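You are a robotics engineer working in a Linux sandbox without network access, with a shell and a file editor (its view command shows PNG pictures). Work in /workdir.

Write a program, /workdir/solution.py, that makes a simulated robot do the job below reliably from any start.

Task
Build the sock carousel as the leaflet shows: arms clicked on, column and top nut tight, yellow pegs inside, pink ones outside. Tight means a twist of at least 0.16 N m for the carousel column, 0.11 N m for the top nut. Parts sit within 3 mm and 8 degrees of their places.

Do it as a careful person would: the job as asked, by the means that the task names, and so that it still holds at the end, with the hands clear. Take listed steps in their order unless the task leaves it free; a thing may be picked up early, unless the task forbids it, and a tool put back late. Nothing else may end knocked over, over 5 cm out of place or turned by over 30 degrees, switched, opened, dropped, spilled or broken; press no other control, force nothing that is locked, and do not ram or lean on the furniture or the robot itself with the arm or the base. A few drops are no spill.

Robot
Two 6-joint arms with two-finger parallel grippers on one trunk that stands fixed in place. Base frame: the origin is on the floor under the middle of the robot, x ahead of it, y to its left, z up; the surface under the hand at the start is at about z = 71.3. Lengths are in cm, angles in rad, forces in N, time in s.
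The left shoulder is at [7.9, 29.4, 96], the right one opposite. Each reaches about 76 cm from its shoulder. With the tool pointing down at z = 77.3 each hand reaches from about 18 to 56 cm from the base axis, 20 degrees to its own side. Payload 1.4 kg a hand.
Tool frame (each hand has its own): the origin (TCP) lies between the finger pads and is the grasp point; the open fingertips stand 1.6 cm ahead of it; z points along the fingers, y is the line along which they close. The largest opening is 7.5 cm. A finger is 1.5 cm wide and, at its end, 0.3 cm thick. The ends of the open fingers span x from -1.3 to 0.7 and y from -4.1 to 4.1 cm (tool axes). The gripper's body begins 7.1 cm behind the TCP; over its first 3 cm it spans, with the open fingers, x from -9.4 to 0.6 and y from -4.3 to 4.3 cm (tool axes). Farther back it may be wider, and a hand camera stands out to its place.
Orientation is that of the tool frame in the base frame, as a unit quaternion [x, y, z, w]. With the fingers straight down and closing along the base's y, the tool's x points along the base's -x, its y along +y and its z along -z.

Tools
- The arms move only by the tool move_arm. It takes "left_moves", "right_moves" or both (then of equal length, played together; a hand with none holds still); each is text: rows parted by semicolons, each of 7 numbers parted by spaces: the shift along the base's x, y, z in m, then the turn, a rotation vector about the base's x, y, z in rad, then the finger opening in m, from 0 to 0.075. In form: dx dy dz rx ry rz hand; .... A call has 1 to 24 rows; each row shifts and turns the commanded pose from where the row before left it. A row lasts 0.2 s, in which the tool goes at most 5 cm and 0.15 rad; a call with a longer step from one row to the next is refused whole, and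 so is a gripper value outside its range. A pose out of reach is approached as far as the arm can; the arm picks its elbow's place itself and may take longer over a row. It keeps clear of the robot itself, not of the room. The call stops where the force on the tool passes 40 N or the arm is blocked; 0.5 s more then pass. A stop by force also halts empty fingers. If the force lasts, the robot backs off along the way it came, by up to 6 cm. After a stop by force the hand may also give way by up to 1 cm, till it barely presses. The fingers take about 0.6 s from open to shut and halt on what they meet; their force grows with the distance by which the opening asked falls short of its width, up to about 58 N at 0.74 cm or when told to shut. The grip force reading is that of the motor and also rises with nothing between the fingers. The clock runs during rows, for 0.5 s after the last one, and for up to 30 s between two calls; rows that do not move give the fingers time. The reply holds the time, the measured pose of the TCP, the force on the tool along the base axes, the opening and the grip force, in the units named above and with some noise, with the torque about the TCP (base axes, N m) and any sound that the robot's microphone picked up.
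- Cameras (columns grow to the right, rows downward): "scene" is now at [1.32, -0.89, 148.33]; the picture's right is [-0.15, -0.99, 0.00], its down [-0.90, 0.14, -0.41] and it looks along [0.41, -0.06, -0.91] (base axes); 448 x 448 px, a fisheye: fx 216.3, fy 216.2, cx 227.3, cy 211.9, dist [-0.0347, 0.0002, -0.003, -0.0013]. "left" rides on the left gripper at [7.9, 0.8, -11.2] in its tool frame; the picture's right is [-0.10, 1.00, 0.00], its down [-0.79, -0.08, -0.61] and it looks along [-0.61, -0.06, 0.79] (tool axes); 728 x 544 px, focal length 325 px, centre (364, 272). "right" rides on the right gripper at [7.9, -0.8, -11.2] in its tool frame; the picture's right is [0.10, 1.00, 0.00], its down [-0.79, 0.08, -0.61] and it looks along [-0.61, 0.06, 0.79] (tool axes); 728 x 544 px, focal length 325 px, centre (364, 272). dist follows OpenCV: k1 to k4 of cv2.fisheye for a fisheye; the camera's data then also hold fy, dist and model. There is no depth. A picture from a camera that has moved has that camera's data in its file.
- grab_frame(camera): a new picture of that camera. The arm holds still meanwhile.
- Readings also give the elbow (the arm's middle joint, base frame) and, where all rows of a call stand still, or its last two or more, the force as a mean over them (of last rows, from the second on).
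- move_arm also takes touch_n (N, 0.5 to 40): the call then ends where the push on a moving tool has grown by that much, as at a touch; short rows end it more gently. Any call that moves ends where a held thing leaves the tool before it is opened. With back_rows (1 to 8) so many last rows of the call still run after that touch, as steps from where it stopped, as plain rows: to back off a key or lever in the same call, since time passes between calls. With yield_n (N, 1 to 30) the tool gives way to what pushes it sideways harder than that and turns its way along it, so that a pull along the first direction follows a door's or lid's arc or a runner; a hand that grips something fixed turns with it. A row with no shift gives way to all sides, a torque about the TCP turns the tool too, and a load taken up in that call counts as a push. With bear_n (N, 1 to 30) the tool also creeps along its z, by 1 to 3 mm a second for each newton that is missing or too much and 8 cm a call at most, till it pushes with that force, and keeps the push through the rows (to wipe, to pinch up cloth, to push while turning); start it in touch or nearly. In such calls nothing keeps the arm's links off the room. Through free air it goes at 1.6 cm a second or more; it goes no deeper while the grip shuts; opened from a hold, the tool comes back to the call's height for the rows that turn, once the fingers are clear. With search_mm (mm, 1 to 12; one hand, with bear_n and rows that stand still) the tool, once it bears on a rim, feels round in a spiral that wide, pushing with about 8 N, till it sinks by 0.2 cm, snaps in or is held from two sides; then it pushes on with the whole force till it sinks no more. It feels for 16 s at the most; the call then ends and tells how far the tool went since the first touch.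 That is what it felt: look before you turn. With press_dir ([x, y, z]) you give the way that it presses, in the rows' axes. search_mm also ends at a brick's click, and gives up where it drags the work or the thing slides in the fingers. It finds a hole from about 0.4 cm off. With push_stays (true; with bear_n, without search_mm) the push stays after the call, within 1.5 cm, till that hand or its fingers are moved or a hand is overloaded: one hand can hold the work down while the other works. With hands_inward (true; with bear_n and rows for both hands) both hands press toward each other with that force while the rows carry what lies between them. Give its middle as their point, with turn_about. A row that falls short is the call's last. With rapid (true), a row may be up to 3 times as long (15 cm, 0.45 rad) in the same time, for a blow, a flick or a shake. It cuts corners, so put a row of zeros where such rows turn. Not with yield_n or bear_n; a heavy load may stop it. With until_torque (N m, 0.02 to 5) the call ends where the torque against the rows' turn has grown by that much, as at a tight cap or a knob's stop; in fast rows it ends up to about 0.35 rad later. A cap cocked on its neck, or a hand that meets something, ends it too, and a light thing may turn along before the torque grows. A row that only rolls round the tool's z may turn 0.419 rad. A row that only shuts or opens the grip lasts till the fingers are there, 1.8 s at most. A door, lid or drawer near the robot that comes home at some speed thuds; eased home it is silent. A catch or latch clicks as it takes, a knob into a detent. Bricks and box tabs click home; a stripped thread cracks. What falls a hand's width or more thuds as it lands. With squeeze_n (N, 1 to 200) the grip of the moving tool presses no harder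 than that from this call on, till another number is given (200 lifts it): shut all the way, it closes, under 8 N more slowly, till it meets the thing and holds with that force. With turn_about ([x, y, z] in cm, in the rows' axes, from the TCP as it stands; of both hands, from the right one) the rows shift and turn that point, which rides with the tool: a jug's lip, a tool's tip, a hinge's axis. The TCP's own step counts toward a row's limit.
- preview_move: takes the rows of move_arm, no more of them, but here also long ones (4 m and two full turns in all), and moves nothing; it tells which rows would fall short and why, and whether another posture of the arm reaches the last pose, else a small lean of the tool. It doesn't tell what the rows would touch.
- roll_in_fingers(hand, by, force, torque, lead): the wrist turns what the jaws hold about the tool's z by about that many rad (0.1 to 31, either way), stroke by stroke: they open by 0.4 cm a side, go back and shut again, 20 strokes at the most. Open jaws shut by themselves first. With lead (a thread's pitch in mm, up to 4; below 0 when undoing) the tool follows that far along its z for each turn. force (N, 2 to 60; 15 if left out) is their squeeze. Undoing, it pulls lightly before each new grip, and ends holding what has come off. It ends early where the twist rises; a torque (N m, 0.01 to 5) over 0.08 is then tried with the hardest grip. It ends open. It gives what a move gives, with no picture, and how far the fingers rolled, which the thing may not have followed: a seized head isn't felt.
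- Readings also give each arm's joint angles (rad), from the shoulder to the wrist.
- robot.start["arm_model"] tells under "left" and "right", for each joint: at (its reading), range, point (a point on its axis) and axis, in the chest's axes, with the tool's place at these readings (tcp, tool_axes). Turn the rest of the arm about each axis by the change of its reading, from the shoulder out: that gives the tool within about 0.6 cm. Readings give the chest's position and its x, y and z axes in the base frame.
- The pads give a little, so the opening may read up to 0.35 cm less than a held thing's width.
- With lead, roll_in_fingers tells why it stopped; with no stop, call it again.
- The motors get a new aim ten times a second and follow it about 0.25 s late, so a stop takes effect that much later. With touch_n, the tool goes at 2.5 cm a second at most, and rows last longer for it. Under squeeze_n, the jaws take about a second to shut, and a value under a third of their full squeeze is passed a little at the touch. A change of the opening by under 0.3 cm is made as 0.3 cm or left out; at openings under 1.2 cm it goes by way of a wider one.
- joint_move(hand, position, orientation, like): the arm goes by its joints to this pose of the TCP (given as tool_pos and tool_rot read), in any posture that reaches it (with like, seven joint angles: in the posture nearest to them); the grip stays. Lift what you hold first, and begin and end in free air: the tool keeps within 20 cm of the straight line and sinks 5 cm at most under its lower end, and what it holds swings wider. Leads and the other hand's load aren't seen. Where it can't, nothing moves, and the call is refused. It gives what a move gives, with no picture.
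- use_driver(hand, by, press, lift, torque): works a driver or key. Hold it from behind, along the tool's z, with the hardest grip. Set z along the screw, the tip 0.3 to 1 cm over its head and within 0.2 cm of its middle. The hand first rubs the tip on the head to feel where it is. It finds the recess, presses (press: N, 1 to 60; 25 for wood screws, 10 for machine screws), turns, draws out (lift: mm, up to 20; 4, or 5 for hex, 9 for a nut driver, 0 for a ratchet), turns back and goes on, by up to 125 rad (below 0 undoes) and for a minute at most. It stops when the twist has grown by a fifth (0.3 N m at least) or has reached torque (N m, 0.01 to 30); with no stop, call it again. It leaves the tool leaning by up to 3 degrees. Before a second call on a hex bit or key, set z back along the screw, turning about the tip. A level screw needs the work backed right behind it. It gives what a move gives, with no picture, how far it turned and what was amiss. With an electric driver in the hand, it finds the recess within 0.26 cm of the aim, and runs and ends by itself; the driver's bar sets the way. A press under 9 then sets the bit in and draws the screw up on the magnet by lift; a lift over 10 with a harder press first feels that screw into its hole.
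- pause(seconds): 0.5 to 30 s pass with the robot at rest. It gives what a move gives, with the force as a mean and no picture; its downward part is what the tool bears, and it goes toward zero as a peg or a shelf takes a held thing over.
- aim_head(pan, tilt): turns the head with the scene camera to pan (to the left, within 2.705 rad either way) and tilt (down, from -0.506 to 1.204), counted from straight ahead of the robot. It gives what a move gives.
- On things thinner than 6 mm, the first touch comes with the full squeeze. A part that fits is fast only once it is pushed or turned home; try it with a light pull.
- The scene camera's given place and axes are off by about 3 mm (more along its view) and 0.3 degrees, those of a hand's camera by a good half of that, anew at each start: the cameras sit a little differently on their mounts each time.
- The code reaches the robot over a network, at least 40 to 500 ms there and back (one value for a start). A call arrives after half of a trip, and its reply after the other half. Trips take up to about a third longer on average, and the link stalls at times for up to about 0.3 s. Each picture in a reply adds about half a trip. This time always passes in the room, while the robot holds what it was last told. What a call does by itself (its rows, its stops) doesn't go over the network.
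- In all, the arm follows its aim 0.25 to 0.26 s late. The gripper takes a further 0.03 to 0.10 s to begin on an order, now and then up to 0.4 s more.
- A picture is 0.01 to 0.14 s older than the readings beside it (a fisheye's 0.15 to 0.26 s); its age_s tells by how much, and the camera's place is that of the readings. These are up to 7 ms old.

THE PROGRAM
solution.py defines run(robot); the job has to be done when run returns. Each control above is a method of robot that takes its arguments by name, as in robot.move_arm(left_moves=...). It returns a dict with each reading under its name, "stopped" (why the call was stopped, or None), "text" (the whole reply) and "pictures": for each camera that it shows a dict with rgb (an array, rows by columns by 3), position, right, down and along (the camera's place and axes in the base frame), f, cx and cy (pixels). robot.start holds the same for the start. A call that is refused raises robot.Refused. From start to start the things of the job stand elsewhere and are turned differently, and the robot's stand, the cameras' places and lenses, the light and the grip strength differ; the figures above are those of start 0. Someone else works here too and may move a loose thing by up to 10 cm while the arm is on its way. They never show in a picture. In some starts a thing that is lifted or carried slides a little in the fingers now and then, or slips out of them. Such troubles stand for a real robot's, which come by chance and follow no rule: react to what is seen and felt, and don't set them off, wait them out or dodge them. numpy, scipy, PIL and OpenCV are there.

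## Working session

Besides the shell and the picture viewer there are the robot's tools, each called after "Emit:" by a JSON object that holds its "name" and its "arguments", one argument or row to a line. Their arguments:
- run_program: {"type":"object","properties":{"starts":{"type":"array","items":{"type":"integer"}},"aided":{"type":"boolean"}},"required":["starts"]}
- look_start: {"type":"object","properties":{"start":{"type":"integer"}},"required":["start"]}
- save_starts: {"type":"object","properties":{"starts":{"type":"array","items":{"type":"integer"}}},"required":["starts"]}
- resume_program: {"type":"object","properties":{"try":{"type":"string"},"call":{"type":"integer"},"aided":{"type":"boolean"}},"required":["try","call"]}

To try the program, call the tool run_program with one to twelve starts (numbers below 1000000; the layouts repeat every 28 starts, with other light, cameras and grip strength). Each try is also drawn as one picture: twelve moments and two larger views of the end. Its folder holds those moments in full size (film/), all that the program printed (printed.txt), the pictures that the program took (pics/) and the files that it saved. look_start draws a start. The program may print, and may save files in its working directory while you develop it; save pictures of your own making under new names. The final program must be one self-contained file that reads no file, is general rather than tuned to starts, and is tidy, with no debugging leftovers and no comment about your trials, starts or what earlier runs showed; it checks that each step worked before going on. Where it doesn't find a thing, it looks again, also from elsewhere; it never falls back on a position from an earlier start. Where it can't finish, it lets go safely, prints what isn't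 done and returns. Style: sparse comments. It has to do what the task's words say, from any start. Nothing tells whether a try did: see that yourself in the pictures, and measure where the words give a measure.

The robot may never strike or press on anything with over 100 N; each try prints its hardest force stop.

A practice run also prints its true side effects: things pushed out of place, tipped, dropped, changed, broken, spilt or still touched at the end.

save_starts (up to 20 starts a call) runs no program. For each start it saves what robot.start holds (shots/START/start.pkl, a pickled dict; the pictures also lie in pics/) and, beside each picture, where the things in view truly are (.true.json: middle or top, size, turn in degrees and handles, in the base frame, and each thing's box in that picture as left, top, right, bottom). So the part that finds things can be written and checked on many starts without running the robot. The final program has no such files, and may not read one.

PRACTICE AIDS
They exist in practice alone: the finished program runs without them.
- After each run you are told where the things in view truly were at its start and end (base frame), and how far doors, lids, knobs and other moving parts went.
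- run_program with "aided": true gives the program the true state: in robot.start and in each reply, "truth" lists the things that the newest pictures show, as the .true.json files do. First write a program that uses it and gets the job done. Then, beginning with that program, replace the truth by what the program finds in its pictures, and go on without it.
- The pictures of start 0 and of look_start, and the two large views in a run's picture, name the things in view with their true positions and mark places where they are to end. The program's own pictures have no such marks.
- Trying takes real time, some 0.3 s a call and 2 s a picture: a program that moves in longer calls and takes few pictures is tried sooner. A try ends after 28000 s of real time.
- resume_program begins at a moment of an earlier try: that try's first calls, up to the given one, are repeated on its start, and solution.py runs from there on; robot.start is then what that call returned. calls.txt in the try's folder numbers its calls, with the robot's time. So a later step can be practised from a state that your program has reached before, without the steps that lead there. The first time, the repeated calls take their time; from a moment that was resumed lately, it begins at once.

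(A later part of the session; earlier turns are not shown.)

```bash
cd /workdir; sed -n 290,372p dev/src/h_build.py; cat dev/src/f_hand.py
```

```text
                return slot
            hand.slide(shifted(hand.here, 0.8 * Z), 0.5)
        raise Trouble('the %s does not go in' % load.kind.name)

    def click(self, hand, tool):
        """Presses harder and harder until the snap is heard."""
        joints = np.tile(hand.joints_for(tool), (2, 1))
        for push in (6, 12, 17, 22, 27, 32):
            if 'snap' in hand.heard or not hand.follow(joints, push):
                break
            trace('push', push, hand.force, hand.heard)
        hand.follow(joints)
        return 'snap' in hand.heard

    @staticmethod
    def press(hand, tool):
        """Pushes a peg down through its tight hole, no harder than it needs."""
        push = 6
        for _ in range(14):
            before = (hand.here - tool)[2, 3]
            hand.slide(shifted(tool, max(before - 1.2, -0.4) * Z), 0.5, push=push)
            after = (hand.here - tool)[2, 3]
            trace('press', push, after, hand.force)
            if before - after < 0.35:
                if after < -0.025 * push or push > 22:
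                    break
                push += 3
        hand.follow(np.tile(hand.joints_for(shifted(tool, (max(after, 0) + 0.1) * Z)), (2, 1)))

    def mount(self, move):
        hand, kind = move.hand, move.part.kind
        fitting, carousel = FITTINGS[kind], self.carousel
        self.travel(hand, hand.joints_for(shifted(move.target, (fitting.entry - fitting.rest + 1.8) * Z) @ inverse(hand.load.seat)))
        hand.heard = ''
        slot = self.enter(hand, move.index)
        tool = shifted(slot, fitting.rest * Z) @ inverse(hand.load.seat)
        if kind is ARM:
            if not self.click(hand, tool):
                raise Trouble('the arm does not click')
        elif kind in PEGS.values():
            self.press(hand, tool)
        else:
            hand.slide(tool, 0.6, push=2)
        trace('seated', gap(hand.here, tool), hand.force, near(hand.robot, kind.name.split()[-1], slot[:3, 3], 3))
        self.let_go(hand, 4.5 * Z)
        carousel.filled.append((kind, move.index))
        carousel.update()
        self.check(hand, [(kind, move.index)], PI / 4 if kind is HUB else 0.4)

    def check(self, hand, entries, turn):
        """Makes sure that these fitted parts sit home, looking again from elsewhere where a picture leaves doubt."""
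        carousel, heights = self.carousel, {entry: [] for entry in entries}
        for look in range(5):
            if look or not hand:
                hand = self.face_carousel(heights)
            picture = hand.look()
            LAST[:] = stem, _ = carousel.locate(picture, turn)
            debug(hand, picture, None, *LAST)
            for (kind, index), seen in list(heights.items()):
                limit = 0.2 + (FITTINGS[kind].rest + 0.3) * (kind in THREADS and kind not in self.tight)
                height = carousel.inspect(picture, stem, kind, index)
                seen += [height] * (not np.isnan(height))
                if height < limit:
                    del heights[kind, index]
                elif len(seen) > 1 and min(seen[-2:]) == np.inf:
                    carousel.remove(kind, index)
                    self.tight.discard(kind)
                    raise Trouble('the %s has not stayed in its place' % kind.name)
                elif len(seen) > 1 and max(seen[-2:]) < np.inf:
                    self.push_home(kind, index, seen[-1])
                    seen.clear()
                    break
            if not heights:
                return
        raise Trouble('not seen to sit home: ' + ', '.join(kind.name for kind, _ in heights))

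    def face_carousel(self, entries):
        """Takes a hand to where its camera sees these parts from the side."""
        spots = np.array([point(self.carousel.slot(kind, index), kind.shape.middle + Z) for kind, index in entries])
        options = []
        for hand in self.hands:
            joints, shows = self.viewpoints(hand, spots, np.ones(len(spots)), 300)
            sights = spots.mean(0) - hand.camera(joints, 0.0, hand.errors)[:, :3, 3]
# ---------------------------------------------------------------- moving a hand

FRICTION = np.array([0.0075, 0.019, 0.011, 0.0095, 0.0125, 0.0125])
STIFFNESS = np.array([70, 70, 60, 10, 10, 10])
PLAY = np.array([0.003, 0.003, 0.002, 0.002, 0.003, 0.003])
SCATTER = np.array([0.0018, 0.004, 0.0035, 0.003, 0.002, 0.0015])
JOINT_SETS = np.array(list(np.ndindex((2,) * 6)))[1:]


def jacobian(joints):
    """How each joint moves the tool, in cm and rad."""
    frames = chain(joints)
    axes = np.stack([frame[..., :3, :3] @ axis for frame, axis in zip(frames, AXES)], -2)
    arms = np.stack([frames[-1][..., :3, 3] - frame[..., :3, 3] for frame in frames[:-1]], -2)
    return np.swapaxes(np.concatenate([np.cross(axes, arms), axes], -1), -1, -2)


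def bend(joints, force):
    """The lead with which the soft joints make the tool press with this force."""
    return np.asarray(force) / 100 @ jacobian(joints)[..., :3, :] / STIFFNESS


@dataclass
class Load:
    """A part in the fingers; seat is its pose in the tool frame."""
    kind: Kind
    seat: np.ndarray
    width: float
    move: Move

    @property
    def points(self):
        return carry(self.seat, cloud(self.kind.shape, 0.8))


class Hand(Linkage):
    """One arm in motion. Its joints stop short of their aim, so the aim runs ahead by a lead for each direction."""

    def __init__(self, robot, name):
        super().__init__(name, robot.start)
        self.robot, self.told, self.anchored, self.heard = robot, WIDE, False, ''
        self.reading, self.gears = np.zeros(6), np.zeros(6)
        self.load, self.last_held = None, np.full(3, -100.0)
        self.note(robot.start)
        self.aim = self.reading
        self.leads = np.array([-FRICTION, FRICTION])

    def note(self, reply):
        self.reply = reply
        self.heard += str(reply.get('heard') or '')
        self.read(self.from_reading(reply[self.name + '_joint angles']), read_pose(reply, self.name))
        self.width = reply[self.name + '_gripper_width']
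        self.force = np.array(reply.get(self.name + '_mean force', reply[self.name + '_wrist_force']))
        self.torque = np.array(reply[self.name + '_torque'])
        if self.load:
            self.last_held = self.here[:3, 3]

    def read(self, joints, tool):
        """Joins the rounded readings of the joints and of the tool, and follows the play in the gears."""
        scale = np.array([1 / 0.006] * 3 + [1 / 0.0006] * 3)
        rows = np.vstack([jacobian(joints) * scale[:, None], np.eye(6) / 0.0006])
        joints = joints + np.linalg.lstsq(rows, np.r_[gap(tool, self.read_tool(joints)) * scale, np.zeros(6)], None)[0]
        self.gears, self.reading = (self.gears + (joints - self.reading) / PLAY).clip(-1, 1), joints

    @property
    def joints(self):
        return self.reading + self.errors[24:] * self.gears

    @property
    def here(self):
        return self.tool(self.joints)

    def look(self):
        shot = self.robot.grab_frame(camera=self.name)['pictures'][self.name]
        self.read(self.reading, camera_pose(shot) @ inverse(self.mount))
        return self.develop(shot)

    def develop(self, shot):
        camera = self.here @ self.lens()
        grey = shot['rgb'][470:530, 280:460].reshape(-1, 3).mean(0)
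        picture = Picture(shot['rgb'], camera, shot['f'], (shot['cx'] - 0.5, shot['cy'] - 0.5), grey)
        picture.view = View(self, self.reading, self.gears, camera)
        picture.cover_hand(self.here, self.width)
        return picture

    def send(self, aims, opening=None, **options):
        """Plays the aims as rows; tells whether all of them ran."""
        self.told = self.told if opening is None else min(opening, WIDE)
        stops = np.vstack([self.aim, aims])
        tools = self.read_tool(stops)
        steps = gap(tools[1:], tools[:-1])
        counts = np.maximum(length(steps[:, :3]) / 4.5, length(steps[:, 3:]) / 0.14)
        counts = (counts / (3 if options.get('rapid') else 1)).astype(int) + 1
        aims = np.vstack([np.linspace(a, b, count + 1)[1:] for a, b, count in zip(stops, stops[1:], counts)])
        for first in range(0, len(aims), 24):
            batch = np.vstack([self.aim, aims[first:first + 24]])
            tools = self.read_tool(batch)
            rows = gap(tools[1:], tools[:-1]) * [0.01, 0.01, 0.01, 1, 1, 1]
            text = '; '.join(' '.join('%.6f' % value for value in (*row, self.told / 100)) for row in rows)
            self.aim = batch[-1]
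            self.note(self.robot.move_arm(**{self.name + '_moves': text}, **options))
            if self.reply['stopped']:
                self.aim, self.anchored = self.reading, False
                return False
        return True

    def lead_along(self, path, slack=0.0015):
        aims, aim, at = [], self.joints + (self.aim - self.joints).clip(*self.leads), self.joints
        for stop in path:
            moves = np.abs(stop - at) > slack
            aim = np.where(moves, stop + np.where(stop > at, self.leads[1], self.leads[0]), aim)
            at = np.where(moves, stop, at)
            aims.append(aim)
        return np.array(aims)

    def follow(self, path, push=0.0, opening=None, **options):
        """Takes the tool along a path of joints, pressing down with push; the fingers move first."""
        aims = np.clip(self.lead_along(path) + bend(path, -push * Z), self.low, self.high)
        if opening is not None and abs(min(opening, WIDE) - self.told) > 0.05:
            aims = np.vstack([self.aim, aims])
        return self.send(aims, opening, **options)

    def paced(self, start, end, pace):
        tools = self.read_tool(np.linspace(start, end, 9))
        steps = gap(tools[1:], tools[:-1])
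        count = 8 * max(length(steps[:, :3]).max() / pace, length(steps[:, 3:]).max() / (0.03 * pace + 0.005))
        return np.linspace(start, end, int(count) + 2)[1:]

    def swing(self, *stops, pace=4.0, **options):
        stops = [self.joints, *stops]
        return self.follow(np.vstack([self.paced(a, b, pace) for a, b in zip(stops, stops[1:])]), **options)

    def line(self, target, pace):
        """Joints that take the tool straight toward target, as far as the arm reaches."""
        start = self.tool(self.joints)
        step = gap(target, start)
        count = int(max(length(step[:3]) / pace, length(step[3:]) / 0.12)) + 1
        path = self.joints_for(nudge(start, np.outer(np.arange(count + 1) / count, step)))
        path = path[np.cumprod(self.leeway(path) > -0.02) > 0]
        return path[1:] if len(path) > 1 else self.joints[None]

    def slide(self, target, pace=1.5, **options):
        return self.follow(self.line(target, pace), **options)

    def stay(self, rows, opening=None, **options):
        return self.send(np.tile(self.aim, (rows, 1)), opening, **options)

    def step_to(self, goal, least=0.0015):
        """A short step in free air, from which the leads are learnt. No aim stays where its joint is about to slip."""
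        start = self.joints
        way, moved = (goal > start).astype(int), np.flatnonzero(np.abs(goal - start) > least)
        aims = self.lead_along(np.vstack([self.paced(start, goal, 0.8), goal, goal]), least)
        rest = goal + (aims[-1] - goal).clip(*(self.leads + np.outer([0.4, -0.4], FRICTION)))
        if not self.send(np.vstack([aims, rest]).clip(self.low, self.high)):
            raise Trouble('the %s hand has met something' % self.name)
        self.leads[way[moved], moved] += 0.6 * (goal - self.joints)[moved]
        self.leads = self.leads.clip(np.outer([-2, 0], FRICTION) - 0.008, np.outer([0, 2], FRICTION) + 0.008)

    def settle(self, target, within=0.1, tries=4):
        goal = self.line(target, 2.0)[-1]
        for _ in range(tries):
            miss = gap(self.tool(goal), self.here)
            if length(miss[:3]) + 4 * length(miss[3:]) > within + 0.02:
                self.step_to(goal)

    def slopes(self, tip):
        """How each joint moves a frame that rides on the tool."""
        return lever(self.here[:3, :3] @ tip[:3, 3]) @ both(self.base(self.errors)[:3, :3]) @ jacobian(self.joints)

    def miss(self, tip, rim, hover, slack):
        """How far tip is from hovering over rim so that the shoulder alone lowers it in, in units of slack."""
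        way = self.slopes(tip)[:3, 1] / self.slopes(tip)[2, 1]
        weight = both(rim[:3, :3]).T / np.array(slack)[:, None]
        weight[:2, 2] -= weight[:2, :2] @ way[:2]
        return weight @ gap(shifted(rim, hover * way), self.here @ tip), weight @ self.slopes(tip)

    def trim(self, *aim, tries=4):
        """Takes out the miss with those joints that do it most exactly."""
        for _ in range(tries):
            miss, slopes = self.miss(*aim)
            if length(miss) < 0.8:
                break
            steps = np.linalg.pinv(slopes * JOINT_SETS[:, None]) @ miss
            left = ((steps @ slopes.T - miss) ** 2).sum(1) + JOINT_SETS @ (length(slopes.T) * SCATTER) ** 2
            self.step_to(self.joints + steps[left.argmin()], 1e-4)

    def dip(self, tip, depth):
        """Lowers tip by the shoulder alone."""
        self.follow(self.joints - np.outer([0.5, 1, 1], depth / self.slopes(tip)[2, 1] * np.eye(6)[1]))

    def points(self, opening=0.0):
        return hand_points(max(self.width, opening), self.load and self.load.points)

    def holds(self):
        return bool(self.load) and -0.5 < self.width - self.load.width < 0.35

    def check_load(self):
        if not self.holds():
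            raise Trouble('the %s is not held properly' % self.load.kind.name)

    def anchor(self):
        """Makes the aim known again after the robot has moved it by itself."""
        tool = self.read_tool(self.reading)
        self.aim, self.anchored = self.reading, True
        self.note(self.robot.joint_move(hand=self.name, position=list(tool[:3, 3]), like=list(self.to_reading(self.aim)),
                                        orientation=list(Rotation.from_matrix(tool[:3, :3]).as_quat())))
```

```bash
cd /workdir; cat dev/src/a_geom.py dev/src/b_shapes.py
```

```text
"""Builds the sock carousel: column, hub, four arms, top nut, yellow pegs inside, pink pegs outside.

Lengths are in cm and angles in rad. A pose is a 4 x 4 matrix in the base frame.
"""
import copy
from dataclasses import dataclass, field, replace
from itertools import product

import cv2
import numpy as np
from scipy.spatial.transform import Rotation

PI = np.pi
X, Y, Z = np.eye(3)
TABLE = 74.0


# ---------------------------------------------------------------- geometry

def spin(vector):
    vector = np.asarray(vector, float)
    return Rotation.from_rotvec(vector.reshape(-1, 3)).as_matrix().reshape(vector.shape[:-1] + (3, 3))


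def angles(matrix):
    return Rotation.from_matrix(matrix.reshape(-1, 3, 3)).as_rotvec().reshape(matrix.shape[:-1])


def pose(at=(0, 0, 0), turn=(0, 0, 0)):
    out = np.zeros(np.broadcast_shapes(np.shape(at), np.shape(turn))[:-1] + (4, 4))
    out[..., :3, :3], out[..., :3, 3], out[..., 3, 3] = spin(turn), at, 1
    return out


def about(axis, angle):
    return pose(turn=np.multiply.outer(angle, axis))


def inverse(frame):
    return np.linalg.inv(frame)


def carry(frame, points):
    return points @ np.swapaxes(frame[..., :3, :3], -1, -2) + frame[..., None, :3, 3]


def point(frame, local):
    return frame[..., :3, :3] @ np.asarray(local, float) + frame[..., :3, 3]


def nudge(frame, step):
    """Shifts a pose and turns it about its own origin, both along the base axes."""
    step = np.asarray(step, float)
    out = pose(frame[..., :3, 3] + step[..., :3], step[..., 3:])
    out[..., :3, :3] = out[..., :3, :3] @ frame[..., :3, :3]
    return out


def shifted(frame, shift):
    return pose(shift) @ frame


def gap(frame, origin):
    """The step that nudges origin into frame."""
    turn = frame[..., :3, :3] @ np.swapaxes(origin[..., :3, :3], -1, -2)
    return np.concatenate([frame[..., :3, 3] - origin[..., :3, 3], angles(turn)], -1)


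def length(vector):
    return np.linalg.norm(vector, axis=-1)


def unit(vector):
    return vector / (length(vector)[..., None] + 1e-12)


def skew(vector):
    return np.swapaxes(np.cross(vector[..., None, :], np.eye(3)), -1, -2)


def lever(arm):
    """Takes a step about one point to the same step about the point that lies arm away."""
    out = np.tile(np.eye(6), arm.shape[:-1] + (1, 1))
    out[..., :3, 3:] = -skew(arm)
    return out


def both(rotation):
    out = np.zeros(rotation.shape[:-2] + (6, 6))
    out[..., :3, :3] = out[..., 3:, 3:] = rotation
    return out


def heading(vector):
    return np.arctan2(vector[..., 1], vector[..., 0])


def wrap(angle, period=2 * PI):
    return (angle + period / 2) % period - period / 2


def outward(angle):
    return np.stack([np.cos(angle), np.sin(angle), np.zeros_like(angle)], -1)


# ---------------------------------------------------------------- the parts

def ring(radius, z, sides=32):
    return radius * outward(np.arange(sides) * 2 * PI / sides) + z * Z


def oblong(half_x, half_y, z, x=0.0, y=0.0):
    return np.array([[x + a * half_x, y + b * half_y, z] for a, b in ((1, -1), (1, 1), (-1, 1), (-1, -1))])


class Shape:
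    """Convex solids, each lofted through level outlines, with the edges that a picture can show."""

    def __init__(self):
        self.solids, self.planes, self.holes, self.edge_list = [], [], [], []

    def solid(self, *levels, creases=(), outline=True):
        levels = np.array(levels)
        following = np.roll(levels, -1, 1)
        sides = unit(np.cross(following[:-1] - levels[:-1], levels[1:] - levels[:-1]))
        top = np.tile(Z, (1, levels.shape[1], 1))
        faces = np.concatenate([-top, sides, top])
        for i, k in np.ndindex(levels.shape[:2]):
            if outline or i in creases:
                self.edge_list.append((levels[i, k], following[i, k], faces[i, k], faces[i + 1, k], i in creases))
            if outline and i + 1 < len(levels):
                self.edge_list.append((levels[i, k], levels[i + 1, k], sides[i, k - 1], sides[i, k], False))
        self.solids.append(levels.reshape(-1, 3))
        self.planes.append((np.vstack([sides.reshape(-1, 3), -Z, Z]),
                            np.r_[(sides * levels[:-1]).sum(2).ravel(), -levels[0, 0, 2], levels[-1, 0, 2]]))
        return self.finish()

    def hole(self, rim, facing=Z):
        self.holes.append((rim, facing))
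        self.edge_list += [(a, b, facing, facing, True) for a, b in zip(rim, np.roll(rim, -1, 0))]
        return self.finish()

    def add(self, other, frame):
        turn, at = frame[:3, :3], frame[:3, 3]
        self.solids += [carry(frame, solid) for solid in other.solids]
        self.planes += [(normals @ turn.T, offsets + normals @ turn.T @ at) for normals, offsets in other.planes]
        self.edge_list += [(turn @ a + at, turn @ b + at, turn @ face_a, turn @ face_b, crease)
                           for a, b, face_a, face_b, crease in other.edge_list]
        return self.finish()

    def finish(self):
        self.start, self.end, self.face_a, self.face_b, self.crease = map(np.array, zip(*self.edge_list))
        self.corners = np.vstack(self.solids)
        self.middle = (self.corners.min(0) + self.corners.max(0)) / 2
        self.radius = length(self.corners - self.middle).max()
        return self

    def hides(self, points, eye, margin=-0.01):
        hidden = np.zeros(len(points), bool)
        for normals, offsets in self.planes:
            slope = (eye - points) @ normals.T + 1e-12
            reach = (offsets + margin - points @ normals.T) / slope
            hidden |= np.where(slope < 0, reach, 0).max(1) < np.where(slope > 0, reach, 1).min(1)
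        return hidden

    def edges(self, eye, step):
        """Points on the edges seen from eye, with the edges' directions."""
        sight = eye - (self.start + self.end) / 2
        a, b = (sight * self.face_a).sum(1) > 0, (sight * self.face_b).sum(1) > 0
        shown = np.flatnonzero((a != b) | (self.crease & a & b))
        span = self.end[shown] - self.start[shown]
        count = np.maximum(1, np.round(length(span) / step - 1)).astype(int)
        index = np.repeat(np.arange(len(shown)), count)
        share = (np.arange(len(index)) - (np.cumsum(count) - count)[index] + 1) / (count[index] + 1)
        points = self.start[shown][index] + span[index] * share[:, None]
        free = ~self.hides(points, eye)
        return points[free], unit(span)[index][free], np.minimum(1, length(span) / count / step)[index][free]

    def on_table(self, frame):
        return shifted(frame, (TABLE - carry(frame, self.corners)[:, 2].min()) * Z)


FOOT_TOP, STUD_TOP = 2.2, 3.6
COLLAR_TOP, SPINDLE_TOP, COLUMN_TOP = 8.5, 10.75, 11.9
HUB_TOP, PIN_TOP, PIN_RADIUS = 1.13, 2.1, 1.95
ARM_TOP, ARM_END, PIN_HOLE = 1.0, 4.9, -4.03
PEG_HOLES = {'yellow': -0.03, 'pink': 3.67}
PEG_NECK, PEG_TOP = 4.1, 5.3
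NUT_TOP = 2.0


def foot_shape():
    return (Shape().solid(ring(6.6, 0, 64), ring(6.6, 1.18, 64), ring(6.4, 1.38, 64), ring(2, FOOT_TOP, 64))
            .solid(ring(0.38, FOOT_TOP, 12), ring(0.38, STUD_TOP - 0.1, 12), ring(0.28, STUD_TOP, 12)))


def column_shape():
    return (Shape().solid(ring(1.69, 0), ring(1.69, 0.4), ring(1.32, 0.93))
            .solid(ring(1.32, 0.93), ring(1.32, 7.8))
            .solid(ring(1.32, 7.8), ring(1.61, 8.05), ring(1.61, COLLAR_TOP))
            .solid(ring(0.5, COLLAR_TOP, 16), ring(0.5, SPINDLE_TOP - 0.2, 16), ring(0.33, SPINDLE_TOP, 16))
            .solid(ring(0.28, SPINDLE_TOP, 12), ring(0.28, COLUMN_TOP, 12)))


def pins_shape(shape, shown):
    for x, y, _ in ring(PIN_RADIUS, 0, 4):
        shape.solid(oblong(0.38, 0.38, HUB_TOP, x, y), oblong(0.38, 0.38, PIN_TOP - 0.1, x, y),
                    oblong(0.28, 0.28, PIN_TOP, x, y), creases=[0, 1] * shown, outline=shown)
    return shape


def disc_shape():
    return (Shape().solid(ring(2.9, 0, 48), ring(2.9, HUB_TOP, 48), creases=[1])
            .hole(ring(0.5, HUB_TOP, 16)).hole(ring(0.5, 0, 16), -Z))


def arm_shape():
    shape = Shape().solid(oblong(ARM_END, 0.9, 0), oblong(ARM_END, 0.9, ARM_TOP), creases=[1], outline=False)
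    shape.hole(oblong(0.42, 0.42, ARM_TOP, PIN_HOLE))
    for x in PEG_HOLES.values():
        shape.hole(oblong(0.64, 0.44, ARM_TOP, x))
    return shape


def nut_shape():
    return (Shape().solid(ring(2.6, 0, 48), ring(2.6, 0.28, 48), creases=[1])
            .solid(ring(1.37, 0.28), ring(1.43, NUT_TOP - 0.22), ring(1.24, NUT_TOP), creases=[0]))


def peg_shape():
    return (Shape().solid(oblong(0.3, 0.37, 0), oblong(0.59, 0.38, 0.66), oblong(0.59, 0.38, PEG_NECK))
            .solid(oblong(0.92, 0.62, PEG_NECK), oblong(0.99, 0.69, PEG_NECK + 0.07),
                   oblong(0.99, 0.69, PEG_TOP - 0.07), oblong(0.92, 0.62, PEG_TOP)))


@dataclass(eq=False)
class Kind:
    """rests: the ways it lies on a table, each with the yaws to try and a handicap; fold: its symmetry about z."""
    name: str
    colour: str
    count: int
    shape: Shape
    fold: int
    rests: list

    def like(self, frame, model):
        """The same pose, turned by the part's symmetry to lie nearest to model."""
        local = frame[:3, :3].T @ model[:3, :3]
        angle = np.arctan2(local[1, 0] - local[0, 1], local[0, 0] + local[1, 1])
        return frame @ about(Z, angle - wrap(angle, 2 * PI / self.fold) if self.fold else angle)


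def yaws(count, span):
    return np.arange(count) * span / count


UPRIGHT, FLIPPED = np.eye(4), about(X, PI)
PEG_RESTS = [(UPRIGHT, yaws(12, PI), 0), (about(X, PI / 2 - 0.07), yaws(24, 2 * PI), 0.04),
             (about(Y, PI / 2 - 0.115), yaws(24, 2 * PI), 0.06)]
FOOT = Kind('foot', 'teal', 1, foot_shape(), 0, [(UPRIGHT, [0], 0)])
COLUMN = Kind('column', 'white', 1, column_shape(), 0,
              [(about(Y, PI / 2 + 0.01), yaws(36, 2 * PI), 0), (UPRIGHT, [0], 0)])
HUB = Kind('hub', 'teal', 1, pins_shape(disc_shape(), False), 0, [(UPRIGHT, [0], 0)])
DISC, PINS = disc_shape(), pins_shape(Shape(), True)
ARM = Kind('arm', 'white', 4, arm_shape(), 1, [(UPRIGHT, yaws(48, 2 * PI), 0)])
NUT = Kind('nut', 'teal', 1, nut_shape(), 0, [(UPRIGHT, [0], 0)])
PEGS = {colour: Kind(colour + ' peg', colour, 4, peg_shape(), 2, PEG_RESTS) for colour in PEG_HOLES}
BLOCK = Kind('peg block', 'wood', 1, Shape().solid(oblong(4.5, 9, 0), oblong(4.5, 9, 2.4), creases=[1]), 2,
             [(UPRIGHT, yaws(30, PI), 0)])
KINDS = [FOOT, COLUMN, HUB, ARM, NUT, *PEGS.values(), BLOCK]
```

```bash
cd /workdir; cat dev/src/c_vision.py
```

```text
# ---------------------------------------------------------------- pictures

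def finger_shape(side):
    def level(back, front, thickness, z):
        return oblong((front - back) / 2, thickness / 2, z, (front + back) / 2, side * thickness / 2)
    return (Shape().solid(level(-2.2, 0.6, 0.6, 0), level(-0.7, 0.45, 0.3, 1.6))
            .solid(level(-4.0, 0.65, 1.3, -2), level(-2.2, 0.6, 0.6, 0))
            .solid(level(-6.3, 0.7, 2.6, -4), level(-4.0, 0.65, 1.3, -2))
            .solid(level(-10, 0.7, 2.6, -8), level(-10, 0.7, 2.6, -5.3), level(-6.3, 0.7, 2.6, -4)))


FINGERS = {side: finger_shape(side) for side in (-1, 1)}
PALM = Shape().solid(oblong(5.5, 5, -12, -4.8), oblong(5.5, 5, -5.7, -4.8))


def camera_pose(shot):
    frame = pose(shot['position'])
    u, _, v = np.linalg.svd(np.array([shot['right'], shot['down'], shot['along']]).T)
    frame[:3, :3] = u @ v
    return frame


def grow(mask, pixels):
    size = 2 * abs(int(pixels)) + 1
    kernel = cv2.getStructuringElement(cv2.MORPH_ELLIPSE, (size, size))
    return (cv2.dilate if pixels > 0 else cv2.erode)(mask.astype(np.uint8), kernel) > 0


class Picture:
    """A pinhole picture with its colour masks. free tells where none of the covers is in the way."""

    def __init__(self, rgb, camera, focal, centre, grey):
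        self.rgb, self.camera, self.focal, self.centre = rgb.astype(np.float32), camera, focal, np.array(centre)
        self.size = np.array(rgb.shape[1::-1])
        smooth = cv2.GaussianBlur(self.rgb, (0, 0), 0.8) * (grey.mean() / grey) + 3
        red, blue = np.log(smooth[..., 0] / smooth[..., 1]), np.log(smooth[..., 2] / smooth[..., 1])
        light = smooth.mean(2)
        table = (red < -0.1) & (red > -0.33) & (blue > 0.03)
        self.light = np.median(light[table]) if table.mean() > 0.02 else 2 * grey.mean()
        self.masks = {'table': table, 'teal': red < -0.42, 'pink': (red > 0.17) & (blue > 0.02),
                      'yellow': (blue < -0.3) & (blue + 2.2 * red < -0.2),
                      'wood': (red > 0.12) & (blue < -0.18) & (blue + 2.2 * red > -0.2),
                      'white': (np.abs(red) < 0.085) & (np.abs(blue) < 0.09) & (light > 0.8 * self.light)}
        self.free = np.ones(table.shape, bool)
        self.covers, self.view = [], None

    @property
    def eye(self):
        return self.camera[:3, 3]

    def project(self, points):
        local = (points - self.eye) @ self.camera[:3, :3]
        return local[..., :2] / np.maximum(local[..., 2:], 0.5) * self.focal + self.centre

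    def index(self, points):
        pixels = np.round(self.project(points)).astype(int).clip(0, self.size - 1)
        return pixels[..., 1], pixels[..., 0]

    def depth(self, points):
        return (points - self.eye) @ self.camera[:3, 2]

    def cast(self, pixel, height):
        ray = self.camera[:3, :3] @ np.r_[(pixel - self.centre) / self.focal, 1]
        return self.eye + ray * (height - self.eye[2]) / min(ray[2], -1e-3)

    def shows(self, points, skip=None):
        pixels = self.project(points)
        shown = ((pixels >= 4) & (pixels < self.size - 4)).all(-1) & (self.depth(points) > 2)
        doubtful = np.flatnonzero(shown)[~self.free[tuple(pixels[shown].astype(int).T[::-1])]]
        for shape, frame, margin in self.covers:
            if len(doubtful) and shape is not skip:
                back = inverse(frame)
                shown[doubtful] &= ~shape.hides(carry(back, points[doubtful]), point(back, self.eye), margin)
        return shown

    def draw(self, shape, frame, corner=(0, 0), size=None, scale=1.0, holes=False):
        """The outline of a shape, filled, in a window of the picture."""
        mask = np.zeros(tuple(self.size if size is None else size)[::-1], np.uint8)

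        def fill(points, value):
            pixels = (self.project(carry(frame, points)) - corner + 0.5) * scale - 0.5
            cv2.fillConvexPoly(mask, cv2.convexHull(np.int32(pixels.clip(-5000, 5000) * 16)), value, cv2.LINE_8, 4)
        for solid in shape.solids:
            fill(solid, 1)
        for rim, facing in shape.holes if holes else ():
            if (self.eye - point(frame, rim[0])) @ frame[:3, :3] @ facing > 0:
                fill(rim, 0)
        return mask > 0

    def window(self, shape, frame, margin):
        pixels = self.project(carry(frame, shape.corners)).clip(-300, self.size + 300)
        corner = np.floor(pixels.min(0) - margin).astype(int)
        return corner, np.ceil(pixels.max(0) + margin).astype(int) - corner

    def cover(self, shape, frame, margin):
        self.covers.append((shape, frame, margin))
        self.free &= ~grow(self.draw(shape, frame), 1.5 + abs(margin) * self.focal / 10)

    def covered(self, bodies, margin):
        twin = copy.copy(self)
        twin.free, twin.covers = self.free.copy(), list(self.covers)
        for shape, frame in bodies:
            twin.cover(shape, frame, margin)
        return twin

    def cover_hand(self, tool, opening):
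        self.cover(PALM, tool, 0.2)
        for side, finger in FINGERS.items():
            self.cover(finger, tool @ pose(side * opening / 2 * Y), 0.13)


def crop(image, corner, size):
    return cv2.warpAffine(image.astype(np.float32), np.float32([[1, 0, -corner[0]], [0, 1, -corner[1]]]),
                          (int(size[0]), int(size[1])), flags=cv2.INTER_NEAREST)


def find_edges(picture, pixels, normals, reach):
    """Distance along each normal to the nearest strong edge, and its strength."""
    steps = np.arange(-reach - 2, reach + 2.01, 0.5)
    along = np.c_[-normals[:, 1], normals[:, 0]]
    profile = 0
    for side in (-1, 0, 1):
        at = np.float32(pixels[:, None] + steps[:, None] * normals[:, None] + side * along[:, None])
        profile = profile + cv2.remap(picture.rgb, at[..., 0], at[..., 1], cv2.INTER_LINEAR) / 3
    rise, steps = length(profile[:, 4:] - profile[:, :-4]) * 95 / picture.light, steps[2:-2]
    peak = np.zeros_like(rise)
    peak[:, 1:-1] = (rise[:, 1:-1] >= rise[:, :-2]) & (rise[:, 1:-1] > rise[:, 2:])
    best = (rise * peak * np.exp(-0.8 * (steps / reach) ** 2)).argmax(1).clip(1, len(steps) - 2)
    rows = np.arange(len(best))
    a, b, c = (rise[rows, best + k] for k in (-1, 0, 1))
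    return steps[best] + (0.25 * (a - c) / np.minimum(a - 2 * b + c, -1e-6)).clip(-0.5, 0.5), b * peak[rows, best]


def edge_rows(picture, shape, frame, reach):
    """For each visible edge point: its miss in pixels, how a nudge of the shape moves it, strength and share."""
    eye = point(inverse(frame), picture.eye)
    points, directions, share = shape.edges(eye, 4 * length(eye - shape.middle) / picture.focal)
    points, directions = carry(frame, points), directions @ frame[:3, :3].T
    keep = picture.shows(points, shape)
    if keep.sum() < 6:
        return np.zeros(0), np.zeros((0, 6)), np.zeros(0), np.zeros(0)
    points, directions = points[keep], directions[keep]
    pixels = picture.project(points)
    along = unit(picture.project(points + 1e-3 * directions) - pixels)
    normals = np.c_[-along[:, 1], along[:, 0]]
    miss, strength = find_edges(picture, pixels, normals, reach)
    slope = np.c_[normals * picture.focal, -(normals * (pixels - picture.centre)).sum(1)]
    slope = slope / picture.depth(points)[:, None] @ picture.camera[:3, :3].T
    return miss, np.c_[slope, np.cross(points - frame[:3, 3], slope)], strength, share[keep]


def stiffness(spread, axes=np.eye(3)):
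    return both(axes) @ np.diag(1.0 / np.square(spread)) @ both(axes).T


@dataclass
class Fit:
    """frame with the information and pull of the edges about it, and the share of edges that were met."""
    frame: np.ndarray
    information: np.ndarray
    pull: np.ndarray
    met: float
    count: float


def fit(pictures, shape, start, prior, centre=None, reaches=(5, 4, 3, 2, 2)):
    """Moves a shape from start until its edges lie on those of the pictures; prior holds it to centre."""
    frame, centre = start, start if centre is None else centre
    for reach in reaches:
        miss, rows, strength, share = map(np.concatenate, zip(*(edge_rows(p, shape, frame, reach) for p in pictures)))
        step, rest = np.zeros(6), miss
        for _ in range(4):
            weight = share * np.minimum(strength / 25, 1) ** 2 / (1 + (3 * rest / reach) ** 2) ** 2
            information, pull = rows.T @ (rows * weight[:, None]), rows.T @ (weight * miss)
            step = np.linalg.solve(information + prior, pull + prior @ gap(centre, frame))
            rest = miss - rows @ step
        frame = nudge(frame, step)
    met = (share * (np.abs(rest) < 0.9) * np.minimum(strength / 15, 1)).sum() / (share.sum() + 1)
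    return Fit(frame, information, pull - information @ step, met, share.sum())


def agreement(picture, shape, frame, reach):
    """How well the shape's edges, as they stand, lie on edges of the picture."""
    miss, _, strength, share = edge_rows(picture, shape, frame, reach)
    return (share * np.tanh(strength / 15) * np.exp(-2 * (miss / reach) ** 2)).sum() / (share.sum() + 10)


def coverage(picture, kind, frame):
    """Shares of the outline that are in view and of the right colour, and of its border that is so too or is table."""
    if picture.depth(carry(frame, kind.shape.corners)).min() < 2:
        return 0, 0, 0, 0
    corner, size = picture.window(kind.shape, frame, 8)
    body = picture.draw(kind.shape, frame, corner, size)
    core = grow(picture.draw(kind.shape, frame, corner, size, holes=True), -1)
    border = grow(body, 5) & ~grow(body, 2)
    free, colour, table = (crop(m, corner, size) > 0
                           for m in (picture.free, picture.masks[kind.colour], picture.masks['table']))

    def share(mask, region):
        return (mask & region).sum() / (region.sum() + 1e-3)
    return share(free, body), share(colour, core & free), share(colour, border & free), share(table, border & free)


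def match_outline(picture, kind, frames, evidence, reach):
    """Slides each pose's outline over the evidence; gives the best score and shift in pixels for each."""
    middle = picture.project(point(frames[0], kind.shape.middle))
    extent = max(np.abs(picture.project(carry(frame, kind.shape.corners)) - middle).max() for frame in frames[::2])
    scale = min(1.0, 30 / extent)
    half, reach = int(extent * scale) + 5, int(reach * scale) + 2
    corner = middle + 0.5 - (half + reach) / scale
    warp = np.float32([[scale, 0, (0.5 - corner[0]) * scale - 0.5], [0, scale, (0.5 - corner[1]) * scale - 0.5]])
    patch = cv2.warpAffine(evidence, warp, (2 * (half + reach),) * 2)
    found = []
    for frame in frames:
        body = picture.draw(kind.shape, frame, corner + reach / scale, (2 * half, 2 * half), scale, holes=True)
        border = grow(body, 3) & ~body
        template = np.float32(body / (body.sum() + 1) - border / (border.sum() + 1))
        _, score, _, best = cv2.minMaxLoc(cv2.matchTemplate(patch, template, cv2.TM_CCORR))
        found.append((score, (np.array(best) - reach) / scale))
    return found


def snap(picture, kind, frame, reach):
    """Slides a pose sideways by up to reach, until its outline covers the part's colour."""
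    colour, table = (picture.masks[name] & picture.free for name in (kind.colour, 'table'))
    middle = point(frame, kind.shape.middle)
    if picture.depth(carry(frame, kind.shape.corners)).min() < 2:
        return frame
    (score, shift), = match_outline(picture, kind, [frame], np.float32(colour + 0.45 * ~(colour | table)),
                                    reach * picture.focal / picture.depth(middle))
    return shifted(frame, picture.cast(picture.project(middle) + shift, middle[2]) - middle) if score > 0.4 else frame


@dataclass
class Sighting:
    kind: Kind
    frame: np.ndarray
    fit: Fit
    score: float
    seen: float
    part: 'Part' = None


def lying_at(kind, rest, yaw, place):
    frame = kind.shape.on_table(about(Z, yaw) @ rest)
    return shifted(frame, (place - point(frame, kind.shape.middle)) * (X + Y))


def guesses(picture, kind, evidence, pixel, reach, area):
    for rest, turns, handicap in kind.rests:
        height = point(kind.shape.on_table(rest), kind.shape.middle)[2]
        place = picture.cast(pixel, height)
        if not kind.shape.radius + 1 < picture.depth(place) < 150:
            continue
        first = lying_at(kind, rest, 0, place)
        if not 0.3 < area / (picture.draw(kind.shape, first).sum() + 1) < 6:
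            continue
        frames = pose(place) @ about(Z, np.array(turns)) @ pose(-place) @ first
        found = match_outline(picture, kind, frames, evidence, reach)
        order = np.argsort([-score for score, _ in found])
        picks = list(order[:1])
        if kind is COLUMN and len(turns) > 1:
            picks.append((order[0] + len(turns) // 2) % len(turns))
        for k in picks:
            if found[k][0] > 0.35:
                yield lying_at(kind, rest, turns[k], picture.cast(pixel + found[k][1], height)), handicap


def match_holes(picture, frame):
    """An arm's pose near frame, perhaps end for end, in which its bright top and dark holes match best."""
    grid = np.dstack(np.meshgrid(np.arange(-80, 81), np.arange(-24, 25), ARM_TOP * 10)) / 10
    face = np.abs(grid[12:-12, 28:-28, :2])
    pattern = np.float32((face < [ARM_END, 0.85]).all(2)) * 0.6 + 0.4
    for rim, _ in ARM.shape.holes:
        pattern[(np.abs(grid[12:-12, 28:-28] - rim.mean(0)) <= np.ptp(rim, axis=0) / 2 + 0.01).all(2)] = 0
    options = []
    for trial in frame @ about(Z, np.linspace(-0.2, 0.2, 11)):
        spots = carry(trial, grid)
        at = np.float32(picture.project(spots))
        light = cv2.remap(picture.rgb, at[..., 0], at[..., 1], cv2.INTER_LINEAR).min(2)
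        shown = picture.free[picture.index(spots)] & (light > 0)
        light = np.float32(np.where(shown, light, 0.8 * np.percentile(light * shown, 90)))
        for flip in (0, 1):
            scores = cv2.matchTemplate(light, pattern[:, ::1 - 2 * flip].copy(), cv2.TM_CCOEFF)
            _, score, _, best = cv2.minMaxLoc(scores)
            options.append((score, trial @ pose([best[0] / 10 - 2.8, best[1] / 10 - 1.2, 0], PI * flip * Z)))
    return max(options, key=lambda option: option[0])[1]


def judge(picture, kind, guess, handicap, slack):
    guess = match_holes(picture, guess) if kind is ARM else guess
    prior = stiffness([1, 1, 0.03 + slack, *[0.005 + slack / 12] * 2, 0.3])
    result = fit([picture], kind.shape, guess, prior)
    seen, inside, outside, table = coverage(picture, kind, result.frame)
    score = (inside - outside + result.met) / 2 - handicap - max(0, 0.25 - table) * 2 - max(0, 0.7 - seen)
    score -= 0.03 * ((result.frame[2, 3] - guess[2, 3]) / (0.1 + slack)) ** 2
    middle = point(result.frame, kind.shape.middle)
    place = picture.cast(picture.project(middle), point(guess, kind.shape.middle)[2])
    frame = about(Z, gap(result.frame, guess)[5]) @ guess
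    return Sighting(kind, shifted(frame, place - point(frame, kind.shape.middle)), result, score, seen)


def detect(picture, room, slack, kinds=KINDS):
    """The parts that rest on the table in a picture whose camera is known to within slack."""
    sightings = []
    for colour in dict.fromkeys(kind.colour for kind in kinds):
        mask = picture.masks[colour] & picture.free
        if colour == 'white':
            mask &= ~picture.draw(LEAFLET, room.leaflet)
        mask = grow(grow(grow(mask, 1), -2), 1)
        evidence = np.float32(mask) + 0.45 * (~picture.free | picture.masks['pink'] | picture.masks['yellow']) * ~mask
        evidence = cv2.GaussianBlur(np.float32(evidence), (0, 0), 0.7)
        for _ in range(3):
            count, labels, boxes, centres = cv2.connectedComponentsWithStats(np.uint8(mask))
            for k in range(1, count):
                area, blob = boxes[k, 4], labels == k
                if area < 50 or not room.holds(picture.cast(centres[k], TABLE + 1), -1.5 - 2 * slack):
                    continue
                options = [judge(picture, kind, guess, handicap, slack) for kind in kinds if kind.colour == colour
                           for guess, handicap in guesses(picture, kind, evidence, centres[k],
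                                                          boxes[k, 2:4].max() / 2, area)]
                best = max(options, key=lambda option: option.score, default=None)
                if best and best.score > 0.5 and room.holds(best.frame[:3, 3], -0.5 - 2 * slack):
                    sightings.append(best)
                    taken = grow(picture.draw(best.kind.shape, best.fit.frame), 3)
                    evidence[taken] = np.minimum(evidence[taken], 0.3)
                    blob &= taken
                mask &= ~blob
            mask = grow(grow(mask, -2), 2)
    return sightings


# ---------------------------------------------------------------- the room

def plan_view(shot, scale=6):
    """The fisheye's picture as a pinhole would take it that looks straight down."""
    fisheye = camera_pose(shot)
    eye = fisheye[:3, 3]
    xs, ys = np.meshgrid(np.arange(125, -5, -1 / scale), np.arange(70, -100, -1 / scale), indexing='ij')
    local = (np.dstack([xs, ys, np.full_like(xs, TABLE)]) - eye) @ fisheye[:3, :3]
    off_axis = np.arctan2(length(local[..., :2]), local[..., 2])
    bent = off_axis * (1 + sum(k * off_axis ** (2 * i + 2) for i, k in enumerate(shot['dist'])))
    at = np.float32(unit(local[..., :2]) * bent[..., None] * [shot['f'], shot['fy']]
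                    + [shot['cx'] - 0.5, shot['cy'] - 0.5])
    rgb = cv2.remap(shot['rgb'], at[..., 0], at[..., 1], cv2.INTER_CUBIC)
    camera = pose(eye)
    camera[:3, :3] = np.array([-Y, -X, -Z]).T
    colours = shot['rgb'].reshape(-1, 3).astype(float)
    grey = np.median(colours[colours.mean(1) > np.percentile(colours.mean(1), 70)], 0)
    return Picture(rgb, camera, scale * (eye[2] - TABLE), ((70 - eye[1]) * scale, (125 - eye[0]) * scale), grey)


LEAFLET_HALF, LEAFLET_DEPTH, LEAFLET_TOP = 21.0, 19.3, 26.5
LEAFLET = Shape().solid(oblong(10, LEAFLET_HALF + 0.4, 0, 9.8), oblong(0.5, LEAFLET_HALF + 0.4, LEAFLET_TOP, LEAFLET_DEPTH))


class Room:
    """The table, with x toward the wall behind it, and the leaflet that leans on that wall, from its front edge."""

    def __init__(self, plan):
        blue = cv2.blur(np.float32(plan.masks['table'] | plan.masks['teal']), (9, 9)) > 0.5
        count, labels, boxes, _ = cv2.connectedComponentsWithStats(np.uint8(grow(grow(blue, -5), 5)))
        if count < 2:
            raise Trouble('the table is not in view')
        rows, columns = np.nonzero(labels[::2, ::2] == 1 + boxes[1:, 4].argmax())
        rays = np.c_[(2 * np.c_[columns, rows] - plan.centre) / plan.focal, np.ones(len(rows))]
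        points = plan.eye + rays @ plan.camera[:3, :3].T * (plan.eye[2] - TABLE)
        middle, sides, turn = cv2.minAreaRect(np.float32(points[:, :2]))
        self.table = pose([*middle, TABLE], wrap(np.radians(turn) + PI / 2 * (sides[0] > sides[1]), PI) * Z)
        self.low, self.high = np.percentile(carry(inverse(self.table), points)[:, :2], [0.1, 99.9], 0)
        self.leaflet = self.find_leaflet(plan)

    def find_leaflet(self, plan):
        def border(inset):
            rise = np.array([1, 0, LEAFLET_TOP / LEAFLET_DEPTH])
            corners = [inset * X + (LEAFLET_HALF - inset) * side * Y for side in (1, -1)]
            return np.vstack([np.linspace(*corners, 60)] + [np.linspace(at, at + 6 * rise, 15) for at in corners])
        paper = cv2.GaussianBlur(np.float32(plan.masks['white']) - plan.masks['table'], (0, 0), 2)
        best = self.table @ pose([self.high[0] - LEAFLET_DEPTH, 0, 0])
        for pace, across in ((1, 50), (0.2, 6)):
            steps = np.array(list(product(range(-4, 5), range(-across, across + 1), range(-4, 5)))) * pace
            frames = best @ pose(steps * (X + Y), np.outer(steps[:, 2], 0.03 * Z))
            inner, outer = (paper[plan.index(carry(frames, border(inset)))].mean(1) for inset in (0.7, -0.7))
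            best = frames[np.argmax(inner - outer)]
        return best

    def holds(self, points, margin):
        """Whether these places lie on the open table, at least margin from its rim and from the leaflet."""
        top, sheet = ((points - frame[:3, 3]) @ frame[:3, :2] for frame in (self.table, self.leaflet))
        within = ((top > self.low + margin) & (top < self.high - margin)).all(-1)
        return within & ((sheet[..., 0] < -margin) | (np.abs(sheet[..., 1]) > LEAFLET_HALF + margin))


class Trouble(Exception):
    pass


class NoWay(Trouble):
    pass
```

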